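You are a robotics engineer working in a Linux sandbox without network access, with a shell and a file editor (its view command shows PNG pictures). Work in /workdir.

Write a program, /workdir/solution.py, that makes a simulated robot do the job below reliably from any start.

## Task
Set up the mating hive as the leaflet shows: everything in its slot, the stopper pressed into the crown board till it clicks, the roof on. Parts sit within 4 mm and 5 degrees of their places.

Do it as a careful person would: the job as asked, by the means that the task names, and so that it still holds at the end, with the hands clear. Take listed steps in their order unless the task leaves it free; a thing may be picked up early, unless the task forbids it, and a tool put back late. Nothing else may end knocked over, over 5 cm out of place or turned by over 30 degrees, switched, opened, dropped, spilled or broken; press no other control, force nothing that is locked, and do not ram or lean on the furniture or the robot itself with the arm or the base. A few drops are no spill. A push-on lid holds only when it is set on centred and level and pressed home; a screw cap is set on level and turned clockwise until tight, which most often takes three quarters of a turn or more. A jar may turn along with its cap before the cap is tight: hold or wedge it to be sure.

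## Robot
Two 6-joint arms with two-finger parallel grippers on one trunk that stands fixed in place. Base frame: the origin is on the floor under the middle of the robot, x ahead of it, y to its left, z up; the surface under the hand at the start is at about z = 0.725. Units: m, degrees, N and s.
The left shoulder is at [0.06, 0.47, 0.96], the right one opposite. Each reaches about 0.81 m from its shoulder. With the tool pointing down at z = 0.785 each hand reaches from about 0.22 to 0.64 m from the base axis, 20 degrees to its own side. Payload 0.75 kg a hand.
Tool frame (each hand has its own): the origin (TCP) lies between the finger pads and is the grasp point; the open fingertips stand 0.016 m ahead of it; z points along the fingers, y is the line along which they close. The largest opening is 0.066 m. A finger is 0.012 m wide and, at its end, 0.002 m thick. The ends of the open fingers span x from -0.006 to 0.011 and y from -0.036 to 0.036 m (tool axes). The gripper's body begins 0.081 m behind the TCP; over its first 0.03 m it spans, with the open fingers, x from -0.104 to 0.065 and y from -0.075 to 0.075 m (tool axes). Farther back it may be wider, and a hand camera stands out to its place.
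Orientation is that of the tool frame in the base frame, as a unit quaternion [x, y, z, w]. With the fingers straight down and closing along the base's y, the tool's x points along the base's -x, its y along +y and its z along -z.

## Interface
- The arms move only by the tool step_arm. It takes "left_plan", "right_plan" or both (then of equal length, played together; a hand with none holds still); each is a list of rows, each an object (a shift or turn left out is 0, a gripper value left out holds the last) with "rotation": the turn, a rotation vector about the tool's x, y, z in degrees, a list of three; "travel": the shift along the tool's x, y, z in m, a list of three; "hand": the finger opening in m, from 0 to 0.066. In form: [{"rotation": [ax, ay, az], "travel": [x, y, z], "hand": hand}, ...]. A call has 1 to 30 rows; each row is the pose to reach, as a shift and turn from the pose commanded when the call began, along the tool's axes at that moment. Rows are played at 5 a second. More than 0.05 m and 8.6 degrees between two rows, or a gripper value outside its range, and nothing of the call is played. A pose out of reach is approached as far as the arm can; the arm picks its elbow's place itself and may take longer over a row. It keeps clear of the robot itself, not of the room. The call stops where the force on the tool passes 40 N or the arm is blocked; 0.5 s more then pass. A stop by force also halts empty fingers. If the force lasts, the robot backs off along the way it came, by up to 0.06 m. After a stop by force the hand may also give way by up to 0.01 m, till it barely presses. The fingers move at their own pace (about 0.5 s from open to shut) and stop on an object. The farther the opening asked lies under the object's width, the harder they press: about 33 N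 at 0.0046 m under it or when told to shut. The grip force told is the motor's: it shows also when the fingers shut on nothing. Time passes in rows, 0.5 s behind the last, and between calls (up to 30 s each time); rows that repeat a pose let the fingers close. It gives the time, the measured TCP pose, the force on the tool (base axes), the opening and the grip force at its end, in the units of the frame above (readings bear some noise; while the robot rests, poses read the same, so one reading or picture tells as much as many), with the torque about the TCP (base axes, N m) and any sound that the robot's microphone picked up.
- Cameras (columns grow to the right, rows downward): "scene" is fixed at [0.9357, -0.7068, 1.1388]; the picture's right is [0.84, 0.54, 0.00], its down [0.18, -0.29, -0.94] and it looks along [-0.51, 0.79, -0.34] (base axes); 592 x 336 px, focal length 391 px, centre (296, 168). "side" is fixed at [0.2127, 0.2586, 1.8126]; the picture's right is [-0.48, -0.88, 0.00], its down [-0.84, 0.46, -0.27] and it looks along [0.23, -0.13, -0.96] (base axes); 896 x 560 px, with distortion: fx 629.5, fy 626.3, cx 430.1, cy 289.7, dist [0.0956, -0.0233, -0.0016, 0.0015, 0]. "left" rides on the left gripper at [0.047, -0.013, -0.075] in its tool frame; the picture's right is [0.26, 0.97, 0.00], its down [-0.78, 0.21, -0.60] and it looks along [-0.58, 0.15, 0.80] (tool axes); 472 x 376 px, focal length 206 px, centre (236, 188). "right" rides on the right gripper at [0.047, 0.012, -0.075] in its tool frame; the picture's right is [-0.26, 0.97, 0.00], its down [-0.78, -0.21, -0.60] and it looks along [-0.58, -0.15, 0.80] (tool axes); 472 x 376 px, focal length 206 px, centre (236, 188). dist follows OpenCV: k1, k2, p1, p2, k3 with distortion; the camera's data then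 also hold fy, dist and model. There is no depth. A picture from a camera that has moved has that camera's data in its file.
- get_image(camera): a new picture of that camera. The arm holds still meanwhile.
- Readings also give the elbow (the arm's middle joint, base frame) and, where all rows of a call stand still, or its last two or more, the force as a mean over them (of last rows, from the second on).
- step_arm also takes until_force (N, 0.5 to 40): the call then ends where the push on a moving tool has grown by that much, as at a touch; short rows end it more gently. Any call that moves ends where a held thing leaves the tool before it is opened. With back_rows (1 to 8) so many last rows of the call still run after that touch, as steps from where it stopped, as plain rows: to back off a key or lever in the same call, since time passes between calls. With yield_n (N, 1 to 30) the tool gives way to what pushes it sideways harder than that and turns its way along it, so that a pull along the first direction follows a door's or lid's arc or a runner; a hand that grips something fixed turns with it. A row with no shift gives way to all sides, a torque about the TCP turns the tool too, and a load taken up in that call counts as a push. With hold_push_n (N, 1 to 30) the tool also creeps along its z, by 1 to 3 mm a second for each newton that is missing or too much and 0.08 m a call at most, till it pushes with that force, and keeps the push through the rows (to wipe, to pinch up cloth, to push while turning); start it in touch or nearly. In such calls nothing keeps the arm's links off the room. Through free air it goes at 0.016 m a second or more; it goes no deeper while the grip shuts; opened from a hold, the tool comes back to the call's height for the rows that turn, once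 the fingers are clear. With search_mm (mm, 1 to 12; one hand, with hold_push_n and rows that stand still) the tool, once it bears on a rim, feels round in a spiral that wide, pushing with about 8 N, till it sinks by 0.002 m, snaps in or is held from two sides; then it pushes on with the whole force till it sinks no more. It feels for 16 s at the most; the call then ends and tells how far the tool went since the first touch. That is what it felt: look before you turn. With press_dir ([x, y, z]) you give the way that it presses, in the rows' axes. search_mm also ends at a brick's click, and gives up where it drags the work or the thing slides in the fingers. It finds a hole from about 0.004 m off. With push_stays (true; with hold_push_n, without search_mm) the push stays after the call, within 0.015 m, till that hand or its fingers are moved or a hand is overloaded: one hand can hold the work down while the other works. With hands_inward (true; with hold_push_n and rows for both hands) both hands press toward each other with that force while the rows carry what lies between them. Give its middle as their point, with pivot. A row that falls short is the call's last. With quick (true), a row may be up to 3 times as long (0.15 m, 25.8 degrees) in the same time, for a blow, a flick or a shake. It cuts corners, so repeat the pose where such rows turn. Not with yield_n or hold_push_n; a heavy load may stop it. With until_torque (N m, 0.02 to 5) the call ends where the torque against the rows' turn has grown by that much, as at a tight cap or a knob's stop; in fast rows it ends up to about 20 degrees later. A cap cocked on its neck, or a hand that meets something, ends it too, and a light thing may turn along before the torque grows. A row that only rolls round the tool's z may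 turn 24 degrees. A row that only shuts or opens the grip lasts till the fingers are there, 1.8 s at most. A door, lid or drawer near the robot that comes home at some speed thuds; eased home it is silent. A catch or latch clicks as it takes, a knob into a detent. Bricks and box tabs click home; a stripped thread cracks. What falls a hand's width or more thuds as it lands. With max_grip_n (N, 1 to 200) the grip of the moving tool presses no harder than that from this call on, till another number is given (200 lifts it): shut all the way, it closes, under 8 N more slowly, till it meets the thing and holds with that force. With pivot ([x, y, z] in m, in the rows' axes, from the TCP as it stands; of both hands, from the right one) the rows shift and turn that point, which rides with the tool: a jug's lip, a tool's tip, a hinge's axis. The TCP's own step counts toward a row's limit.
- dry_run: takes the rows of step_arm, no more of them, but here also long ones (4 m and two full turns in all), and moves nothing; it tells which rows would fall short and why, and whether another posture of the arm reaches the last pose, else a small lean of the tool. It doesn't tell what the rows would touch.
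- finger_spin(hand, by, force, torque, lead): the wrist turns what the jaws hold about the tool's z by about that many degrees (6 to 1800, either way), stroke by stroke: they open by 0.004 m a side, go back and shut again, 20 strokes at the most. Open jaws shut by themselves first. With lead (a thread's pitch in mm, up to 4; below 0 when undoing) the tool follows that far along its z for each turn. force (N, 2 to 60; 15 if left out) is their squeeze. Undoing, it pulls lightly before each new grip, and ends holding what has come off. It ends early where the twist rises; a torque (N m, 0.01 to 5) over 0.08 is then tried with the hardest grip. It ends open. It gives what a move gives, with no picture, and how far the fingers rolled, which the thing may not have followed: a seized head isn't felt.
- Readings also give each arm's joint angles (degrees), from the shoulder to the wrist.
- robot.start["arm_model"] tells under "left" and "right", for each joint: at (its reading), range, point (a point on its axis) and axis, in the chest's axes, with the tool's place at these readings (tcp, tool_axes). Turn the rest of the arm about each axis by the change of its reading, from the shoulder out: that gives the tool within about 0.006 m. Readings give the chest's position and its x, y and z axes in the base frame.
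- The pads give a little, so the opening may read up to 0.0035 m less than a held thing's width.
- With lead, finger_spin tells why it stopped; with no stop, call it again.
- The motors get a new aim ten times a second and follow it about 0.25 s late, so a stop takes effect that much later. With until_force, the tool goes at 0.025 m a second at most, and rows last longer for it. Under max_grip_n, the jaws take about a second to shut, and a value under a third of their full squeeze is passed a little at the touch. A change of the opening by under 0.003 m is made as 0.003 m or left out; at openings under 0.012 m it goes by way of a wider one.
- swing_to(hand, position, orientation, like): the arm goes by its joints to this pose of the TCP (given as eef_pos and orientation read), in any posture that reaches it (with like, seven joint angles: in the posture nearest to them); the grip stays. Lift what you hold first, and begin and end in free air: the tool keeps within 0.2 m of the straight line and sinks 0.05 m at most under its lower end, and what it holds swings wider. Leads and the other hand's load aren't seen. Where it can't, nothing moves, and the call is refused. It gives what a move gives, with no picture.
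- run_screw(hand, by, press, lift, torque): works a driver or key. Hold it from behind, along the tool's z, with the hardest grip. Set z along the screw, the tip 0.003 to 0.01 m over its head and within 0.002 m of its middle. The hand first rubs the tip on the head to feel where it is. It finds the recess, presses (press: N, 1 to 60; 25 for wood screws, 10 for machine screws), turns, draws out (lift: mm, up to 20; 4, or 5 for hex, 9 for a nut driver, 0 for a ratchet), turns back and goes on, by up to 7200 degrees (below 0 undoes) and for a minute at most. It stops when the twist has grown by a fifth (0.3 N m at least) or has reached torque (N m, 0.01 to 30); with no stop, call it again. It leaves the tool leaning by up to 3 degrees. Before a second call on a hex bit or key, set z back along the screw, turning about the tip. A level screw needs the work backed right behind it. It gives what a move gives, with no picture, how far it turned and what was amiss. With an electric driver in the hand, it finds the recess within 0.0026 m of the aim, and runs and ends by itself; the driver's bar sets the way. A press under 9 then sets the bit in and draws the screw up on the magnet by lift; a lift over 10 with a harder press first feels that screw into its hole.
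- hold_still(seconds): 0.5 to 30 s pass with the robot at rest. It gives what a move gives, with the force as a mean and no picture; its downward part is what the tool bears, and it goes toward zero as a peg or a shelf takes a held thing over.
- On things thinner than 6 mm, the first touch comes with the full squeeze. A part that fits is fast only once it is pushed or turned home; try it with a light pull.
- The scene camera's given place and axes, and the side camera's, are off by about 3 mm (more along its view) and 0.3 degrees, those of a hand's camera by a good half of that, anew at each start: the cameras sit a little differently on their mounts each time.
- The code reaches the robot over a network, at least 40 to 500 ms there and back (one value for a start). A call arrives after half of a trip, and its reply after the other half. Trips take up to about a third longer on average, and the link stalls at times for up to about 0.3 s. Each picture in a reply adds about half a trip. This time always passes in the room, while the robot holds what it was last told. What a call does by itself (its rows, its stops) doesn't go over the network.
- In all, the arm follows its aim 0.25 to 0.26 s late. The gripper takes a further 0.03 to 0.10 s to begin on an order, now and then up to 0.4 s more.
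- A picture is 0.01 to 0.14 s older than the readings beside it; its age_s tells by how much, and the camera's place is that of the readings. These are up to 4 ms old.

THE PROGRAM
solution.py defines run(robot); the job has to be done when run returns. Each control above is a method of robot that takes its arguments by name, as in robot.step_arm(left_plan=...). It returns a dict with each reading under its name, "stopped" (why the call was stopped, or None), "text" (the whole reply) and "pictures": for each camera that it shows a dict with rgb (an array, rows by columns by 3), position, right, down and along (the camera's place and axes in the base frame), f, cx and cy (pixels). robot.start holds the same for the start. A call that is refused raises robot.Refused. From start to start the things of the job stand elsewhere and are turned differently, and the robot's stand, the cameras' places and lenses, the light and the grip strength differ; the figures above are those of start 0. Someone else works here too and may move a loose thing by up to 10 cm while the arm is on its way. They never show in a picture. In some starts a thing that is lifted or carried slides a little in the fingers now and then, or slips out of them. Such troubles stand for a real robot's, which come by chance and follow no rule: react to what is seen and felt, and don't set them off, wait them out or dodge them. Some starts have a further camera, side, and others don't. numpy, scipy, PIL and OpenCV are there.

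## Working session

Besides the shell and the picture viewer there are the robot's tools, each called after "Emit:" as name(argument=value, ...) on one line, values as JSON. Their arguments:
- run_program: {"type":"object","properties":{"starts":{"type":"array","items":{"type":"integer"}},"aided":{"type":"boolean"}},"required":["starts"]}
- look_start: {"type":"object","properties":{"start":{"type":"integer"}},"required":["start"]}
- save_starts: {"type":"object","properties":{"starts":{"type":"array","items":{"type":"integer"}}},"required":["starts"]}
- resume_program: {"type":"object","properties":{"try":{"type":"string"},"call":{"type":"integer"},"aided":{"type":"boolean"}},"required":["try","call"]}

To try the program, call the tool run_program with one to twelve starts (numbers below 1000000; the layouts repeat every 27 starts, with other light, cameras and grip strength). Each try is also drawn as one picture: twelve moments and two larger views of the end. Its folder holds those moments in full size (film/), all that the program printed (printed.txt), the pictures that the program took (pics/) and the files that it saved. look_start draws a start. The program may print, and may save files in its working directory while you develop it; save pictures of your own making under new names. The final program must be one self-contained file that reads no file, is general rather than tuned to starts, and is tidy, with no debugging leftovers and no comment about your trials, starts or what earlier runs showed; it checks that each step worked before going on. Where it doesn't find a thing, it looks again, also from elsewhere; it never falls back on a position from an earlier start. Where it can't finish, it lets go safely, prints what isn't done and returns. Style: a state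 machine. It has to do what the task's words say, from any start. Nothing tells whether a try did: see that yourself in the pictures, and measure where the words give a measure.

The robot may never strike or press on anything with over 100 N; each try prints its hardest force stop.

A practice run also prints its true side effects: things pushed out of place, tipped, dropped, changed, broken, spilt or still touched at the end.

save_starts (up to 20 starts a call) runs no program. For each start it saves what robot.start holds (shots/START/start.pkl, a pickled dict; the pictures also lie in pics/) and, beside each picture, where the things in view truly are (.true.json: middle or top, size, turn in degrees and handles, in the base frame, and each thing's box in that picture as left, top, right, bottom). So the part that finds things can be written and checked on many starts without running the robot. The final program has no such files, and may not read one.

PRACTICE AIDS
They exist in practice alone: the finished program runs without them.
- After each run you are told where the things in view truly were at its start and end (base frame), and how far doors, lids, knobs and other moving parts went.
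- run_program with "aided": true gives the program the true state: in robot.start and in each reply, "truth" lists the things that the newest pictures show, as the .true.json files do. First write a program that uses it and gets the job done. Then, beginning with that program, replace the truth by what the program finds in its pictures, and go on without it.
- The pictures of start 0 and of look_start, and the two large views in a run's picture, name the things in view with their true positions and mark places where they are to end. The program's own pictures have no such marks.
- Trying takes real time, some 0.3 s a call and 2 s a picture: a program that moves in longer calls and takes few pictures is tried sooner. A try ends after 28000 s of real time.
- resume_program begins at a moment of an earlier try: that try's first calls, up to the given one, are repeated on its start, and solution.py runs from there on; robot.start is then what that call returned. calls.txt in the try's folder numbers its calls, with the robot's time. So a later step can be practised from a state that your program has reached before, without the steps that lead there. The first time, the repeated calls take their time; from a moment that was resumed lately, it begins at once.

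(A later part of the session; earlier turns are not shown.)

Emit:
run_program(starts=[3023,3024,3025,3026,3027,3028,3029,3030,3031,3032,3033,3034], aided=true)

```text
start 3023: the program ran to its end; ended at 1286 s after 637 calls; force stops 0; side effects: none; picture: runs/064_start3023/film.png
truly, at the start (base frame, m): mating hive middle [0.496, -0.024, 0.784], turned 88.0 degrees; fondant feeder middle [0.312, 0.008, 0.773], turned -32.0 degrees; comb frame middle [0.523, -0.186, 0.781], turned -88.0 degrees; comb frame middle [0.525, -0.23, 0.781], turned -88.0 degrees; comb frame middle [0.526, -0.274, 0.781], turned -88.0 degrees; comb frame middle [0.528, -0.318, 0.781], turned -88.0 degrees; queen excluder middle [0.529, -0.358, 0.786], turned -88.0 degrees; entrance slide middle [0.584, -0.415, 0.73], turned 133.0 degrees; crown board middle [0.639, 0.326, 0.736], turned 92.0 degrees; hive roof middle [0.328, 0.301, 0.758], turned -87.0 degrees; stopper middle [0.384, -0.426, 0.736], turned 75.0 degrees; slide holder middle [0.36, -0.3, 0.741], turned 0.0 degrees; frame holder middle [0.526, -0.27, 0.738], turned -88.0 degrees
truly, at the end (base frame, m): mating hive middle [0.373, -0.051, 0.784], turned 149.0 degrees; fondant feeder middle [0.299, -0.02, 0.785], turned 149.0 degrees; comb frame middle [0.382, -0.069, 0.793], turned 149.0 degrees; comb frame middle [0.35, -0.05, 0.793], turned -31.0 degrees; comb frame middle [0.412, -0.086, 0.793], turned 149.0 degrees; comb frame middle [0.44, -0.104, 0.793], turned -31.0 degrees; queen excluder middle [0.329, -0.037, 0.786], turned 149.0 degrees; entrance slide middle [0.442, -0.014, 0.765], turned 149.0 degrees; crown board middle [0.368, -0.06, 0.848], turned 149.0 degrees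; hive roof middle [0.367, -0.06, 0.862], turned -32.0 degrees; stopper middle [0.368, -0.06, 0.848], turned 134.0 degrees; slide holder middle [0.36, -0.3, 0.741], turned 0.0 degrees; frame holder middle [0.526, -0.27, 0.738], turned -88.0 degrees
Trouble: not where it was: stopper x1; Trouble: the stopper did not click x1; The hive is set up x1 |  637  1286s END placed ['slide', 'exclud', 'feeder', 'fr1', 'fr2', 'fr3', 'fr4', 'board', 'stoppe', 'roof'] real 1244s

start 3024: the program ran to its end; ended at 1043 s after 552 calls; force stops 0; side effects: none; picture: runs/064_start3024/film.png
truly, at the start (base frame, m): mating hive middle [0.519, 0.141, 0.784], turned -179.0 degrees; fondant feeder middle [0.364, -0.062, 0.773], turned 159.0 degrees; comb frame middle [0.553, -0.025, 0.781], turned -91.0 degrees; comb frame middle [0.552, -0.069, 0.781], turned -91.0 degrees; comb frame middle [0.551, -0.113, 0.781], turned -91.0 degrees; comb frame middle [0.55, -0.157, 0.781], turned -91.0 degrees; queen excluder middle [0.55, -0.197, 0.786], turned -91.0 degrees; entrance slide middle [0.637, -0.279, 0.73], turned -98.0 degrees; crown board middle [0.639, 0.42, 0.736], turned 155.0 degrees; hive roof middle [0.378, 0.403, 0.758], turned -84.0 degrees; stopper middle [0.319, -0.217, 0.736], turned 32.0 degrees
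truly, at the end (base frame, m): mating hive middle [0.411, 0.117, 0.784], turned 144.0 degrees; fondant feeder middle [0.34, 0.154, 0.785], turned -36.0 degrees; comb frame middle [0.417, 0.1, 0.793], turned -36.0 degrees; comb frame middle [0.389, 0.12, 0.793], turned -36.0 degrees; comb frame middle [0.445, 0.079, 0.793], turned -36.0 degrees; comb frame middle [0.474, 0.059, 0.793], turned -36.0 degrees; queen excluder middle [0.367, 0.135, 0.786], turned -36.0 degrees; entrance slide middle [0.483, 0.148, 0.765], turned 144.0 degrees; crown board middle [0.405, 0.108, 0.848], turned 144.0 degrees; hive roof middle [0.406, 0.108, 0.862], turned 144.0 degrees; stopper middle [0.405, 0.108, 0.848], turned -10.0 degrees; slide holder middle [0.41, -0.2, 0.741], turned 0.0 degrees
Trouble: not where it was: stopper x1; The hive is set up x1 |  552  1043s END placed ['slide', 'exclud', 'feeder', 'fr1', 'fr2', 'fr3', 'fr4', 'board', 'stoppe', 'roof'] real 1079s

start 3025: the program ran to its end; ended at 1255 s after 599 calls; force stops 0; side effects: none; picture: runs/064_start3025/film.png
truly, at the start (base frame, m): mating hive middle [0.547, -0.004, 0.784], turned 111.0 degrees; fondant feeder middle [0.35, -0.07, 0.773], turned 0.0 degrees; comb frame middle [0.557, -0.185, 0.781], turned -92.0 degrees; comb frame middle [0.556, -0.229, 0.781], turned -92.0 degrees; comb frame middle [0.554, -0.273, 0.781], turned -92.0 degrees; comb frame middle [0.553, -0.317, 0.781], turned -92.0 degrees; queen excluder middle [0.551, -0.357, 0.786], turned -92.0 degrees; entrance slide middle [0.309, -0.163, 0.73], turned 89.0 degrees; crown board middle [0.596, 0.306, 0.736], turned -83.0 degrees; hive roof middle [0.406, 0.291, 0.758], turned -104.0 degrees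; stopper middle [0.38, -0.391, 0.736], turned -84.0 degrees; slide holder middle [0.354, -0.212, 0.741], turned 1.0 degrees; frame holder middle [0.554, -0.269, 0.738], turned -92.0 degrees
truly, at the end (base frame, m): mating hive middle [0.436, 0.059, 0.784], turned 162.0 degrees; fondant feeder middle [0.356, 0.074, 0.785], turned 162.0 degrees; comb frame middle [0.446, 0.045, 0.793], turned -18.0 degrees; comb frame middle [0.414, 0.055, 0.793], turned -18.0 degrees; comb frame middle [0.48, 0.033, 0.793], turned -18.0 degrees; comb frame middle [0.512, 0.022, 0.793], turned -18.0 degrees; queen excluder middle [0.388, 0.063, 0.786], turned -18.0 degrees; entrance slide middle [0.494, 0.111, 0.765], turned 162.0 degrees; crown board middle [0.431, 0.048, 0.848], turned -18.0 degrees; hive roof middle [0.432, 0.049, 0.862], turned 161.0 degrees; stopper middle [0.431, 0.048, 0.848], turned 56.0 degrees; slide holder middle [0.354, -0.212, 0.741], turned 1.0 degrees; frame holder middle [0.554, -0.269, 0.738], turned -92.0 degrees
The hive is set up x1 |  599  1255s END placed ['slide', 'exclud', 'feeder', 'fr1', 'fr2', 'fr3', 'fr4', 'board', 'stoppe', 'roof'] real 1230s

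start 3026: the program ran to its end; ended at 1205 s after 586 calls; force stops 0; side effects: none; picture: runs/064_start3026/film.png
truly, at the start (base frame, m): mating hive middle [0.464, 0.133, 0.784], turned -85.0 degrees; fondant feeder middle [0.312, 0.093, 0.773], turned 165.0 degrees; comb frame middle [0.472, -0.036, 0.781], turned -91.0 degrees; comb frame middle [0.472, -0.08, 0.781], turned -91.0 degrees; comb frame middle [0.471, -0.124, 0.781], turned -91.0 degrees; comb frame middle [0.47, -0.168, 0.781], turned -91.0 degrees; queen excluder middle [0.469, -0.208, 0.786], turned -91.0 degrees; entrance slide middle [0.295, -0.013, 0.73], turned -178.0 degrees; crown board middle [0.491, 0.477, 0.736], turned 93.0 degrees; hive roof middle [0.287, 0.417, 0.758], turned -80.0 degrees; stopper middle [0.313, -0.24, 0.736], turned -75.0 degrees; slide holder middle [0.31, -0.15, 0.741], turned 0.0 degrees; frame holder middle [0.471, -0.12, 0.738], turned -91.0 degrees; leaflet middle [0.714, 0.135, 0.858], turned -93.0 degrees
truly, at the end (base frame, m): mating hive middle [0.464, 0.134, 0.784], turned -85.0 degrees; fondant feeder middle [0.482, 0.055, 0.785], turned -85.0 degrees; comb frame middle [0.474, 0.15, 0.793], turned -85.0 degrees; comb frame middle [0.477, 0.115, 0.793], turned 95.0 degrees; comb frame middle [0.471, 0.184, 0.793], turned -85.0 degrees; comb frame middle [0.467, 0.219, 0.793], turned -85.0 degrees; queen excluder middle [0.48, 0.09, 0.786], turned 95.0 degrees; entrance slide middle [0.394, 0.167, 0.765], turned -85.0 degrees; crown board middle [0.475, 0.134, 0.848], turned -85.0 degrees; hive roof middle [0.476, 0.136, 0.862], turned 95.0 degrees; stopper middle [0.475, 0.134, 0.848], turned -100.0 degrees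; slide holder middle [0.31, -0.15, 0.741], turned 0.0 degrees
The hive is set up x1 |  586  1205s END placed ['slide', 'exclud', 'feeder', 'fr1', 'fr2', 'fr3', 'fr4', 'board', 'stoppe', 'roof'] real 1225s

start 3027: the program ran to its end; ended at 5120 s after 1320 calls; force stops 0; side effects: none; picture: runs/064_start3027/film.png
truly, at the start (base frame, m): mating hive middle [0.402, 0.096, 0.784], turned -3.0 degrees; fondant feeder middle [0.363, -0.045, 0.773], turned -100.0 degrees; comb frame middle [0.497, -0.077, 0.781], turned -76.0 degrees; comb frame middle [0.507, -0.119, 0.781], turned -76.0 degrees; comb frame middle [0.518, -0.162, 0.781], turned -76.0 degrees; comb frame middle [0.529, -0.205, 0.781], turned -76.0 degrees; queen excluder middle [0.538, -0.243, 0.786], turned -76.0 degrees; entrance slide middle [0.326, -0.215, 0.755], turned 87.0 degrees; crown board middle [0.541, 0.426, 0.736], turned -120.0 degrees; hive roof middle [0.333, 0.417, 0.758], turned -89.0 degrees; stopper middle [0.559, -0.34, 0.736], turned -19.0 degrees; slide holder middle [0.337, -0.243, 0.741], turned 11.0 degrees; frame holder middle [0.517, -0.158, 0.738], turned -76.0 degrees
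truly, at the end (base frame, m): mating hive middle [0.363, 0.089, 0.784], turned -27.0 degrees; fondant feeder middle [0.439, 0.062, 0.785], turned -27.0 degrees; comb frame middle [0.356, 0.106, 0.793], turned -27.0 degrees; comb frame middle [0.387, 0.089, 0.793], turned -27.0 degrees; comb frame middle [0.325, 0.121, 0.793], turned -27.0 degrees; comb frame middle [0.293, 0.136, 0.793], turned -27.0 degrees; queen excluder middle [0.409, 0.078, 0.786], turned -27.0 degrees; entrance slide middle [0.298, 0.046, 0.765], turned -27.0 degrees; crown board middle [0.367, 0.098, 0.848], turned -27.0 degrees; hive roof middle [0.343, 0.109, 0.87], turned 153.0 degrees; stopper middle [0.367, 0.098, 0.848], turned -71.0 degrees; slide holder middle [0.337, -0.243, 0.741], turned 11.0 degrees; water pot middle [0.851, 0.649, 0.79], turned 60.0 degrees
Trouble: the left arm was stopped (stopped in row 4 (left hand): the h x1; Trouble: not found: mating hive, entrance slide, queen excluder, fonda x6; Traceback (most recent call last): x1 | 1320  5120s END placed ['slide', 'exclud', 'feeder', 'fr1', 'fr2', 'fr3', 'fr4', 'board', 'stoppe'] real 4501s

start 3028: the program ran to its end; ended at 960 s after 522 calls; force stops 0; side effects: none; picture: runs/064_start3028/film.png
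truly, at the start (base frame, m): mating hive middle [0.39, 0.046, 0.784], turned -74.0 degrees; fondant feeder middle [0.261, -0.139, 0.773], turned -81.0 degrees; comb frame middle [0.468, -0.153, 0.781], turned -102.0 degrees; comb frame middle [0.459, -0.196, 0.781], turned -102.0 degrees; comb frame middle [0.449, -0.239, 0.781], turned -102.0 degrees; comb frame middle [0.44, -0.282, 0.781], turned -102.0 degrees; queen excluder middle [0.431, -0.321, 0.786], turned -102.0 degrees; entrance slide middle [0.236, -0.269, 0.734], turned 172.0 degrees; crown board middle [0.551, 0.346, 0.736], turned -61.0 degrees; hive roof middle [0.32, 0.356, 0.758], turned 84.0 degrees; stopper middle [0.428, -0.425, 0.736], turned 171.0 degrees; frame holder middle [0.45, -0.234, 0.738], turned -102.0 degrees; slide holder middle [0.268, -0.293, 0.741], turned -22.0 degrees; leaflet middle [0.681, -0.043, 0.858], turned -87.0 degrees
truly, at the end (base frame, m): mating hive middle [0.343, -0.007, 0.784], turned 179.0 degrees; fondant feeder middle [0.262, -0.016, 0.785], turned -1.0 degrees; comb frame middle [0.357, -0.019, 0.793], turned 179.0 degrees; comb frame middle [0.323, -0.018, 0.793], turned 179.0 degrees; comb frame middle [0.393, -0.019, 0.793], turned -1.0 degrees; comb frame middle [0.428, -0.02, 0.793], turned 179.0 degrees; queen excluder middle [0.296, -0.016, 0.786], turned 179.0 degrees; entrance slide middle [0.384, 0.059, 0.765], turned 179.0 degrees; crown board middle [0.343, -0.019, 0.848], turned -1.0 degrees; hive roof middle [0.343, -0.019, 0.862], turned 179.0 degrees; stopper middle [0.343, -0.019, 0.848], turned -68.0 degrees; slide holder middle [0.268, -0.293, 0.741], turned -22.0 degrees; frame holder middle [0.45, -0.234, 0.738], turned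 -102.0 degrees
The hive is set up x1 |  522   960s END placed ['slide', 'exclud', 'feeder', 'fr1', 'fr2', 'fr3', 'fr4', 'board', 'stoppe', 'roof'] real 1186s

start 3029: the program ran to its end; ended at 1294 s after 676 calls; force stops 0; side effects: none; picture: runs/064_start3029/film.png
truly, at the start (base frame, m): mating hive middle [0.501, 0.044, 0.784], turned -90.0 degrees; fondant feeder middle [0.431, -0.129, 0.773], turned -94.0 degrees; comb frame middle [0.579, -0.156, 0.781], turned -94.0 degrees; comb frame middle [0.575, -0.2, 0.781], turned -94.0 degrees; comb frame middle [0.572, -0.244, 0.781], turned -94.0 degrees; comb frame middle [0.569, -0.288, 0.781], turned -94.0 degrees; queen excluder middle [0.566, -0.328, 0.786], turned -94.0 degrees; entrance slide middle [0.617, -0.029, 0.73], turned -148.0 degrees; crown board middle [0.617, 0.42, 0.736], turned -80.0 degrees; hive roof middle [0.398, 0.332, 0.758], turned -95.0 degrees; stopper middle [0.455, -0.366, 0.736], turned -75.0 degrees; slide holder middle [0.41, -0.25, 0.741], turned 0.0 degrees; frame holder middle [0.573, -0.239, 0.738], turned -94.0 degrees
truly, at the end (base frame, m): mating hive middle [0.375, 0.039, 0.784], turned -85.0 degrees; fondant feeder middle [0.393, -0.04, 0.785], turned -85.0 degrees; comb frame middle [0.386, 0.054, 0.793], turned -85.0 degrees; comb frame middle [0.388, 0.02, 0.793], turned -85.0 degrees; comb frame middle [0.381, 0.088, 0.793], turned -85.0 degrees; comb frame middle [0.379, 0.123, 0.793], turned 95.0 degrees; queen excluder middle [0.39, -0.007, 0.786], turned -85.0 degrees; entrance slide middle [0.305, 0.073, 0.765], turned -85.0 degrees; crown board middle [0.387, 0.041, 0.848], turned 95.0 degrees; hive roof middle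 [0.387, 0.04, 0.862], turned -85.0 degrees; stopper middle [0.387, 0.041, 0.848], turned 108.0 degrees; slide holder middle [0.41, -0.25, 0.741], turned 0.0 degrees
Trouble: no way to take the entrance slide x1; Trouble: not where it was: mating hive x1; Trouble: the left arm was stopped (stopped in row 7 (left hand): the h x1; The hive is set up x1 |  676  1294s END placed ['slide', 'exclud', 'feeder', 'fr1', 'fr2', 'fr3', 'fr4', 'board', 'stoppe', 'roof'] real 1349s

start 3030: the program ran to its end; ended at 999 s after 601 calls; force stops 0; side effects: none; picture: runs/064_start3030/film.png
truly, at the start (base frame, m): mating hive middle [0.354, 0.055, 0.784], turned 28.0 degrees; fondant feeder middle [0.248, -0.155, 0.773], turned -87.0 degrees; comb frame middle [0.477, -0.127, 0.781], turned -93.0 degrees; comb frame middle [0.475, -0.171, 0.781], turned -93.0 degrees; comb frame middle [0.473, -0.215, 0.781], turned -93.0 degrees; comb frame middle [0.471, -0.259, 0.781], turned -93.0 degrees; queen excluder middle [0.469, -0.299, 0.786], turned -93.0 degrees; entrance slide middle [0.268, -0.355, 0.73], turned 151.0 degrees; crown board middle [0.524, 0.316, 0.736], turned -90.0 degrees; hive roof middle [0.308, 0.359, 0.758], turned -80.0 degrees; stopper middle [0.524, -0.397, 0.736], turned 123.0 degrees; slide holder middle [0.31, -0.25, 0.741], turned 0.0 degrees; frame holder middle [0.473, -0.21, 0.738], turned -93.0 degrees; leaflet middle [0.724, 0.049, 0.858], turned -93.0 degrees
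truly, at the end (base frame, m): mating hive middle [0.34, 0.021, 0.784], turned 144.0 degrees; fondant feeder middle [0.27, 0.06, 0.785], turned -36.0 degrees; comb frame middle [0.347, 0.004, 0.793], turned -36.0 degrees; comb frame middle [0.318, 0.025, 0.793], turned -36.0 degrees; comb frame middle [0.375, -0.016, 0.793], turned 144.0 degrees; comb frame middle [0.402, -0.037, 0.793], turned 144.0 degrees; queen excluder middle [0.296, 0.04, 0.786], turned -36.0 degrees; entrance slide middle [0.412, 0.052, 0.765], turned 144.0 degrees; crown board middle [0.334, 0.013, 0.848], turned -36.0 degrees; hive roof middle [0.333, 0.013, 0.862], turned 144.0 degrees; stopper middle [0.334, 0.013, 0.848], turned 2.0 degrees; slide holder middle [0.31, -0.25, 0.741], turned 0.0 degrees; frame holder middle [0.473, -0.21, 0.738], turned -93.0 degrees
The hive is set up x1 |  601   999s END placed ['slide', 'exclud', 'feeder', 'fr1', 'fr2', 'fr3', 'fr4', 'board', 'stoppe', 'roof'] real 1140s

start 3031: the program ran to its end; ended at 1067 s after 565 calls; force stops 0; side effects: none; picture: runs/064_start3031/film.png
truly, at the start (base frame, m): mating hive middle [0.401, 0.02, 0.784], turned 174.0 degrees; fondant feeder middle [0.278, -0.131, 0.773], turned -116.0 degrees; comb frame middle [0.441, -0.148, 0.781], turned -76.0 degrees; comb frame middle [0.451, -0.191, 0.781], turned -76.0 degrees; comb frame middle [0.462, -0.234, 0.781], turned -76.0 degrees; comb frame middle [0.473, -0.276, 0.781], turned -76.0 degrees; queen excluder middle [0.482, -0.315, 0.786], turned -76.0 degrees; entrance slide middle [0.392, -0.393, 0.73], turned 13.0 degrees; crown board middle [0.502, 0.337, 0.736], turned -86.0 degrees; hive roof middle [0.336, 0.306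, 0.758], turned -90.0 degrees; stopper middle [0.632, -0.207, 0.736], turned -119.0 degrees; slide holder middle [0.31, -0.25, 0.741], turned 0.0 degrees; frame holder middle [0.461, -0.229, 0.738], turned -76.0 degrees
truly, at the end (base frame, m): mating hive middle [0.402, 0.021, 0.784], turned 174.0 degrees; fondant feeder middle [0.321, 0.018, 0.785], turned -7.0 degrees; comb frame middle [0.415, 0.009, 0.793], turned -7.0 degrees; comb frame middle [0.381, 0.013, 0.793], turned -6.0 degrees; comb frame middle [0.451, 0.005, 0.793], turned -6.0 degrees; comb frame middle [0.484, -0.001, 0.793], turned 174.0 degrees; queen excluder middle [0.354, 0.015, 0.786], turned -6.0 degrees; entrance slide middle [0.449, 0.083, 0.765], turned 174.0 degrees; crown board middle [0.401, 0.01, 0.848], turned -6.0 degrees; hive roof middle [0.4, 0.009, 0.862], turned 174.0 degrees; stopper middle [0.401, 0.01, 0.848], turned -137.0 degrees; slide holder middle [0.31, -0.25, 0.741], turned 0.0 degrees; frame holder middle [0.461, -0.229, 0.738], turned -76.0 degrees
Trouble: not where it was: hive roof x1; The hive is set up x1 |  565  1067s END placed ['slide', 'exclud', 'feeder', 'fr1', 'fr2', 'fr3', 'fr4', 'board', 'stoppe', 'roof'] real 1146s

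start 3032: the program ran to its end; ended at 1028 s after 548 calls; force stops 0; side effects: none; picture: runs/064_start3032/film.png
truly, at the start (base frame, m): mating hive middle [0.374, 0.144, 0.784], turned -161.0 degrees; fondant feeder middle [0.265, -0.043, 0.773], turned -74.0 degrees; comb frame middle [0.435, -0.038, 0.781], turned -94.0 degrees; comb frame middle [0.432, -0.082, 0.781], turned -94.0 degrees; comb frame middle [0.429, -0.126, 0.781], turned -94.0 degrees; comb frame middle [0.426, -0.17, 0.781], turned -94.0 degrees; queen excluder middle [0.424, -0.21, 0.786], turned -94.0 degrees; entrance slide middle [0.258, -0.318, 0.73], turned -104.0 degrees; crown board middle [0.459, 0.429, 0.736], turned 82.0 degrees; hive roof middle [0.281, 0.457, 0.758], turned -84.0 degrees; stopper middle [0.421, -0.33, 0.736], turned 58.0 degrees; frame holder middle [0.43, -0.121, 0.738], turned -94.0 degrees; slide holder middle [0.31, -0.15, 0.741], turned 0.0 degrees; leaflet middle [0.725, 0.115, 0.858], turned -76.0 degrees
truly, at the end (base frame, m): mating hive middle [0.367, 0.095, 0.784], turned 175.0 degrees; fondant feeder middle [0.286, 0.091, 0.785], turned -5.0 degrees; comb frame middle [0.381, 0.083, 0.793], turned -5.0 degrees; comb frame middle [0.346, 0.085, 0.793], turned -5.0 degrees; comb frame middle [0.415, 0.079, 0.793], turned -6.0 degrees; comb frame middle [0.449, 0.076, 0.793], turned -5.0 degrees; queen excluder middle [0.32, 0.088, 0.786], turned 175.0 degrees; entrance slide middle [0.413, 0.158, 0.765], turned 175.0 degrees; crown board middle [0.366, 0.084, 0.848], turned -5.0 degrees; hive roof middle [0.366, 0.085, 0.862], turned 175.0 degrees; stopper middle [0.366, 0.084, 0.848], turned 9.0 degrees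; slide holder middle [0.31, -0.15, 0.741], turned 0.0 degrees
The hive is set up x1 |  548  1028s END placed ['slide', 'exclud', 'feeder', 'fr1', 'fr2', 'fr3', 'fr4', 'board', 'stoppe', 'roof'] real 1119s

start 3033: the program ran to its end; ended at 1240 s after 638 calls; force stops 0; side effects: none; picture: runs/064_start3033/film.png
truly, at the start (base frame, m): mating hive middle [0.47, 0.098, 0.784], turned -89.0 degrees; fondant feeder middle [0.382, -0.081, 0.773], turned 68.0 degrees; comb frame middle [0.555, -0.129, 0.781], turned -87.0 degrees; comb frame middle [0.557, -0.173, 0.781], turned -87.0 degrees; comb frame middle [0.559, -0.216, 0.781], turned -87.0 degrees; comb frame middle [0.561, -0.26, 0.781], turned -87.0 degrees; queen excluder middle [0.562, -0.3, 0.786], turned -87.0 degrees; entrance slide middle [0.35, 0.061, 0.73], turned 42.0 degrees; crown board middle [0.561, 0.456, 0.736], turned 89.0 degrees; hive roof middle [0.354, 0.393, 0.758], turned -88.0 degrees; stopper middle [0.309, -0.317, 0.736], turned -58.0 degrees; slide holder middle [0.36, -0.2, 0.741], turned 0.0 degrees
truly, at the end (base frame, m): mating hive middle [0.484, 0.069, 0.784], turned -72.0 degrees; fondant feeder middle [0.52, -0.003, 0.785], turned 109.0 degrees; comb frame middle [0.49, 0.086, 0.793], turned -72.0 degrees; comb frame middle [0.5, 0.052, 0.793], turned -72.0 degrees; comb frame middle [0.479, 0.119, 0.793], turned 108.0 degrees; comb frame middle [0.469, 0.153, 0.793], turned 108.0 degrees; queen excluder middle [0.509, 0.029, 0.786], turned -72.0 degrees; entrance slide middle [0.408, 0.086, 0.765], turned -72.0 degrees; crown board middle [0.494, 0.072, 0.848], turned -72.0 degrees; hive roof middle [0.494, 0.073, 0.862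], turned 108.0 degrees; stopper middle [0.494, 0.072, 0.848], turned -147.0 degrees; slide holder middle [0.36, -0.2, 0.741], turned 0.0 degrees
Trouble: not where it was: hive roof x1; The hive is set up x1 |  638  1240s END placed ['slide', 'exclud', 'feeder', 'fr1', 'fr2', 'fr3', 'fr4', 'board', 'stoppe', 'roof'] real 1232s

start 3034: the program ran to its end; ended at 1290 s after 605 calls; force stops 1, the hardest at 40 N; side effects: none; picture: runs/064_start3034/film.png
truly, at the start (base frame, m): mating hive middle [0.378, 0.063, 0.784], turned 86.0 degrees; fondant feeder middle [0.313, -0.149, 0.773], turned -84.0 degrees; comb frame middle [0.499, -0.15, 0.781], turned -84.0 degrees; comb frame middle [0.504, -0.194, 0.781], turned -84.0 degrees; comb frame middle [0.509, -0.237, 0.781], turned -84.0 degrees; comb frame middle [0.513, -0.281, 0.781], turned -84.0 degrees; queen excluder middle [0.518, -0.321, 0.786], turned -84.0 degrees; entrance slide middle [0.582, -0.059, 0.73], turned -115.0 degrees; crown board middle [0.56, 0.361, 0.736], turned -98.0 degrees; hive roof middle [0.354, 0.367, 0.758], turned -73.0 degrees; stopper middle [0.645, -0.315, 0.736], turned 108.0 degrees; slide holder middle [0.36, -0.25, 0.741], turned 0.0 degrees; frame holder middle [0.508, -0.233, 0.738], turned -84.0 degrees
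truly, at the end (base frame, m): mating hive middle [0.353, 0.099, 0.784], turned -19.0 degrees; fondant feeder middle [0.431, 0.083, 0.785], turned -19.0 degrees; comb frame middle [0.343, 0.114, 0.793], turned -19.0 degrees; comb frame middle [0.376, 0.104, 0.793], turned -19.0 degrees; comb frame middle [0.31, 0.127, 0.793], turned -19.0 degrees; comb frame middle [0.277, 0.137, 0.793], turned -19.0 degrees; queen excluder middle [0.4, 0.095, 0.786], turned -19.0 degrees; entrance slide middle [0.293, 0.048, 0.765], turned -19.0 degrees; crown board middle [0.356, 0.11, 0.848], turned -19.0 degrees; hive roof middle [0.357, 0.11, 0.862], turned 161.0 degrees; stopper middle [0.356, 0.11, 0.848], turned 176.0 degrees; slide holder middle [0.36, -0.25, 0.741], turned 0.0 degrees; frame holder middle [0.508, -0.233, 0.738], turned -84.0 degrees
Trouble: the left arm was stopped (stopped in row 7 (left hand): the f x1; Trouble: not where it was: stopper x1; The hive is set up x1 |  605  1290s END placed ['slide', 'exclud', 'feeder', 'fr1', 'fr2', 'fr3', 'fr4', 'board', 'stoppe', 'roof'] real 1428s
```

```bash
cd /workdir; grep -n "Trouble\|Taking" runs/064_start3027/log.txt | cut -c1-260; echo; grep -A45 "Taking the hive roof" runs/064_start3027/log.txt | cut -c1-250 | head -80; tail -30 runs/064_start3027/log.txt | cut -c1-200
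```

```text
32:Taking the entrance slide
56:Taking the queen excluder
73:Taking the fondant feeder
94:Taking the comb frame 1
111:Taking the comb frame 2
128:Taking the comb frame 3
145:Taking the comb frame 4
162:Taking the crown board
175:Taking the stopper
189:Taking the hive roof
200:Trouble: the left arm was stopped (stopped in row 4 (left hand): the held thing left the tool; the commanded pose is now the measured one)
295:Trouble: not found: mating hive, entrance slide, queen excluder, fondant feeder, comb frame 1, comb frame 2, comb frame 3, comb frame 4, crown board, stopper, hive roof
394:Trouble: not found: mating hive, entrance slide, queen excluder, fondant feeder, comb frame 1, comb frame 2, comb frame 3, comb frame 4, crown board, stopper, hive roof
488:Trouble: not found: mating hive, entrance slide, queen excluder, fondant feeder, comb frame 1, comb frame 2, comb frame 3, comb frame 4, crown board, stopper, hive roof
584:Trouble: not found: mating hive, entrance slide, queen excluder, fondant feeder, comb frame 1, comb frame 2, comb frame 3, comb frame 4, crown board, stopper, hive roof
685:Trouble: not found: mating hive, entrance slide, queen excluder, fondant feeder, comb frame 1, comb frame 2, comb frame 3, comb frame 4, crown board, stopper, hive roof
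784:Trouble: not found: mating hive, entrance slide, queen excluder, fondant feeder, comb frame 1, comb frame 2, comb frame 3, comb frame 4, crown board, stopper, hive roof

Taking the hive roof
 459   904s take left hive roof tilt 0 q [ -10.   12.  136.    0.   33. -101.] w 20.0
 461   911s match l roof 0.66/251  0.2s roof[ 4. -1. -0.] y-0 t0/0
 464   916s match l roof 0.34/166  0.2s roof[ 2. 50. -0.] y+1 t0/0
 466   918s match l roof 0.29/235  0.1s roof[ 3. 50. -0.] y+1 t0/0
 468   922s    lower True [0.4 0.1 0.7] miss 0.5 F [0.4, -0.6, 2.6]
 469   924s    width 17.9
 472   928s match l roof 0.39/118  0.1s roof[ 3. 50.  5.] y+0 t6/6
 477   943s match lr roof 0.37/290 hive 0.45/156 | off [-7.7 -0.8 51.3] [ 0.2 -0.4  0.1]  0.9s roof[ 41. -22.   1.] y+0 t0/1 hive[ 3. -1.  0.] y+0 t0/0
 480   946s match lr roof 0.34/255 hive 0.41/126 | off [-0.6  0.3 51. ] [ 0.  -0.1  0.1]  0.8s roof[ 39. -22.   2.] y+0 t0/0 hive[ 3. -1.  0.] y+0 t0/0
   [482] stopped in row 4 (left hand): the held thing left the tool; the commanded pose is now the measured one
Trouble: the left arm was stopped (stopped in row 4 (left hand): the held thing left the tool; the commanded pose is now the measured one)
 486   959s match r holder 0.67/211 holder 0.73/11 LOST ['mating hive'] 0.7s hive[ 4. -3.  0.] y+0 t0/0
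 489   966s match l leafle 0.56/84 holder 0.43/167 holder 0.61/34  0.3s holder[ 3. -1.  0.] y+0 t0/0
 489   966s spot mating hive 2 False  [0.36 0.09 0.78] 7.4s 
 489   966s spot hive roof 2 False  [0.37 0.1  0.89] 3.0s 
 491   980s match r leafle 0.62/120 holder 0.69/134  0.2s holder[ 0. -3.  0.] y+0 t0/0
 491   980s spot mating hive 3 False  [0.36 0.09 0.78] 8.9s 
 491   980s spot hive roof 3 False  [0.37 0.1  0.89] 3.0s 
 494  1002s match l holder 0.67/392 holder 0.12/10  0.2s holder[ 0. -3.  0.] y-0 t0/0
 494  1002s spot mating hive 4 False  [0.36 0.09 0.78] 11.9s 
 494  1002s spot hive roof 4 False  [0.37 0.1  0.89] 4.4s 
 496  1024s match l leafle 0.40/78 LOST ['frame holder'] 0.3s 
 496  1024s spot mating hive 5 False  [0.36 0.09 0.78] 12.3s 
 496  1024s spot hive roof 5 False  [0.37 0.1  0.89] 5.6s 
 498  1048s match r leafle 0.88/93 holder 0.75/165  0.2s holder[-0. -4.  0.] y+1 t0/0
 500  1051s match r leafle 0.55/120 holder 0.64/83  0.2s holder[ 0. -3.  0.] y+1 t0/0
 500  1051s spot frame holder 2 True 0.65/926 [ 0.52 -0.16  0.74] 1.9s holder[ 1. -1.  0.] y+0 t0/0
 503  1061s match l leafle 0.60/152 holder 0.39/127  0.2s holder[-1.  1.  0.] y-0 t0/0
 505  1070s match l leafle 0.61/103 holder 0.39/170 holder 0.68/38  0.2s holder[0. 0. 0.] y+0 t0/0
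 507  1080s match l leafle 0.54/106 LOST ['frame holder'] 0.3s holder[-0. -1.  0.] y+0 t0/0
 509  1092s match l leafle 0.55/64 LOST ['slide holder'] 0.2s holder[ 1. -1.  0.] y-0 t0/0
 511  1097s match l leafle 0.76/64  0.1s 
 514  1106s match r leafle 0.62/182  0.1s 
 516  1115s match r leafle 0.49/87  0.1s 
 518  1124s match r   0.0s 
 520  1132s match r leafle 0.63/66  0.1s 
 522  1138s match r leafle 0.87/57  0.1s 
 522  1138s spot frame holder 1 True 0.73/271 [ 0.52 -0.16  0.74] 0.5s holder[ 1. -6.  0.] y-0 t0/0
 523  1145s spot mating hive 10 False  [0.41 0.03 0.78] 12.5s 
 523  1145s spot slide holder 10 True 0.79/301 [ 0.34 -0.24  0.74] 2.0s holder[ 3. -2.  0.] y+0 t0/0
 523  1145s spot hive roof 10 False  [0.34 0.09 0.82] 9.4s 
 525  1173s match l leafle 0.59/101 holder 0.34/281  0.2s holder[ 0. -3.  0.] y-0 t0/0
 528  1182s match r leafle 0.42/85 holder 0.58/318  0.2s holder[ 3. -4.  0.] y-0 t0/0
 528  1182s spot mating hive 2 False  [0.41 0.03 0.78] 5.7s 
 528  1182s spot hive roof 2 False  [0.34 0.09 0.82] 2.7s 
    try: job.run()
         ~~~~~~~^^
  File "/workdir/dev/main.py", line 1850, in run
    state = state() if patient else self.finish()
            ~~~~~^^
  File "/workdir/dev/main.py", line 2184, in survey
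    self.look_round(views)
    ~~~~~~~~~~~~~~~^^^^^^^
  File "/workdir/dev/main.py", line 1993, in look_round
    if self.go(arm, pose((x, y * arm.mirror, z)) @ rz(turned * arm.mirror) @ ry(tilt) @ DOWN, must=False):
       ~~~~~~~^^^^^^^^^^^^^^^^^^^^^^^^^^^^^^^^^^^^^^^^^^^^^^^^^^^^^^^^^^^^^^^^^^^^^^^^^^^^^^^^^^^^^^^^^^^
  File "/workdir/dev/main.py", line 2043, in go
    arm.travel(chain)
    ~~~~~~~~~~^^^^^^^
  File "/workdir/dev/main.py", line 1141, in travel
    self.follow(np.array(path), learn=0.3)
    ~~~~~~~~~~~^^^^^^^^^^^^^^^^^^^^^^^^^^^
  File "/workdir/dev/main.py", line 1084, in follow
    self.play(links(self.shoulder, path - self.error - self.droop(path, ways, push))[:, -1])
    ~~~~~~~~~^^^^^^^^^^^^^^^^^^^^^^^^^^^^^^^^^^^^^^^^^^^^^^^^^^^^^^^^^^^^^^^^^^^^^^^^^^^^^^^
  File "/workdir/dev/main.py", line 1102, in play
    stop = self.take_aim(self.call("step_arm", **{self.name + "_plan": plan}), chunk)
                         ~~~~~~~~~^^^^^^^^^^^^^^^^^^^^^^^^^^^^^^^^^^^^^^^^^^^
  File "/workdir/dev/main.py", line 1856, in call
    reply = getattr(self.robot, name)(**arguments)
  File "/workdir/dev/dev.py", line 28, in f
    if time.time()-s.t0>4500: raise TimeoutError('dev limit')
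                              ^^^^^^^^^^^^^^^^^^^^^^^^^^^^^^^
TimeoutError: dev limit
1320  5120s END placed ['slide', 'exclud', 'feeder', 'fr1', 'fr2', 'fr3', 'fr4', 'board', 'stoppe'] real 4501s
```

```bash
cd /workdir; for s in 3029 3034; do echo == $s; grep -B8 -A10 "arm was stopped" runs/064_start$s/log.txt | cut -c1-330; done
```

```text
== 3029
 542  1062s match lr fr4 0.65/119 hive 0.62/904 | off [0.4 0.  0.7] [0.1 0.4 0.1]  0.8s fr4[ 1.  1. -0.] y+0 t0/0 hive[ 1. -0. -0.] y+0 t0/0
Taking the crown board
 542  1062s take left crown board tilt 0 q [-0. 55. 61.  0. 64. 80.] w 17.0
 544  1068s match l board 0.61/264  0.2s board[-2.  0.  0.] y+0 t0/0
 547  1072s match l board 0.57/216  0.2s board[-1.  1.  0.] y+1 t0/0
 550  1077s    lower True [ 0.8 -0.5  0.1] miss 1.0 F [6.7, -1.0, -3.3]
 551  1078s    width 17.4
   [552] stopped in row 7 (left hand): the held thing left the tool; the commanded pose is now the measured one
Trouble: the left arm was stopped (stopped in row 7 (left hand): the held thing left the tool; the commanded pose is now the measured one)
 557  1088s match l hive 0.45/57 roof 0.39/76 leafle 0.92/55  0.3s hive[ 2. -0. -0.] y+0 t0/0 roof[ 1. -0. -0.] y+0 t0/0
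 559  1092s match l roof 0.53/96 leafle 0.39/112  0.4s hive[ 2. -0. -0.] y+0 t0/0 roof[ 1.  1. -0.] y+0 t0/0
 559  1092s spot crown board 2 True 0.67/447 [0.62 0.42 0.74] 3.3s board[0. 1. 0.] y+1 t0/0
Taking the crown board
 559  1092s take left crown board tilt 0 q [  -9.   61.   49.    0.   70. -110.] w 17.0
 562  1104s match l board 0.64/252  0.2s board[0. 1. 0.] y+1 t0/0
 565  1108s match l board 0.59/217  0.2s board[0. 1. 0.] y+1 t0/0
 567  1112s    lower True [-0.1  0.2 -0.4] miss 0.4 F [-5.8, 0.5, 1.4]
 568  1113s    width 17.4
 571  1117s match l board 0.59/149  0.2s board[ 0.  1. -0.] y-0 t0/0
== 3034
Taking the fondant feeder
 209   581s take left fondant feeder tilt 30 q [-64.  59.  43. -14.  50.  28.] w 8.0
 213   597s match l holder 0.73/218 feeder 0.78/198 holder 0.78/35 fr1 0.70/191 fr2 0.68/126 fr3 0.48/27  0.8s holder[ 7. -2.  0.] y-0 t0/0 feeder[ 7. -1.  0.] y-1 t0/0
 216   602s match l feeder 0.73/213  0.2s feeder[ 7. -2.  0.] y-1 t0/0
 218   607s    lower True [-0.6 -0.1 -0.4] miss 0.7 F [-2.5, 7.7, 0.3]
 219   609s    width 7.7
 222   613s match l feeder 0.66/130  0.2s feeder[ 6. -2.  0.] y+0 t0/0
   [223] stopped in row 7 (left hand): the force on the tool passed its limit at 40 N (the readings are from after the stop); the commanded pose is now the measured one
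Trouble: the left arm was stopped (stopped in row 7 (left hand): the force on the tool passed its limit at 40 N (the readings are from after the stop); the commanded pose is now the measured one)
 225   618s match l feeder 0.66/129  0.1s feeder[ 7. -2. -0.] y+0 t6/6
 232   633s match lr feeder 0.58/227 hive 0.57/414 | off [ -0.9   0.5 123.2] [-0.2  0.1  0.3]  0.9s feeder[ 8. -3.  1.] y+1 t0/1 hive[ 7. -2.  0.] y+0 t0/0
 233   637s    lower True [ 0.  -0.6 -0.5] miss 0.8 F [0.4, 0.0, -1.1]
 235   637s match lr feeder 0.58/225 hive 0.57/425 | off [  0.   -0.4 108.5] [0.  0.1 0.2]  0.8s feeder[ 7. -2.  1.] y+0 t0/0 hive[ 7. -2.  0.] y+0 t0/0
 236   640s    lower True [-0.   0.   0.3] miss 0.3 F [-0.1, -1.2, -1.3]
 238   640s match lr feeder 0.58/214 hive 0.55/428 | off [  0.2   0.4 102.6] [0.  0.1 0.1]  0.7s feeder[ 7. -2.  1.] y+0 t0/0 hive[ 7. -2.  0.] y+0 t0/0
 239   643s    lower True [ 0.5  0.3 -1.8] miss 0.9 F [-1.2, 0.5, -1.7]
 241   643s match lr feeder 0.60/196 hive 0.58/438 | off [ 0.3 -0.  94.7] [-0.1 -0.1 -0.1]  0.7s feeder[ 7. -2.  0.] y+0 t0/0 hive[ 7. -2.  0.] y+0 t0/0
 242   646s    lower True [ 0.1 -0.   1. ] miss 0.6 F [0.3, -1.5, -0.9]
 244   646s match lr feeder 0.61/194 hive 0.57/445 | off [ 0.5 -0.3 92.1] [-0.1 -0.2 -0.1]  0.9s feeder[ 7. -3.  1.] y+0 t0/0 hive[ 7. -2.  0.] y+0 t0/0
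```

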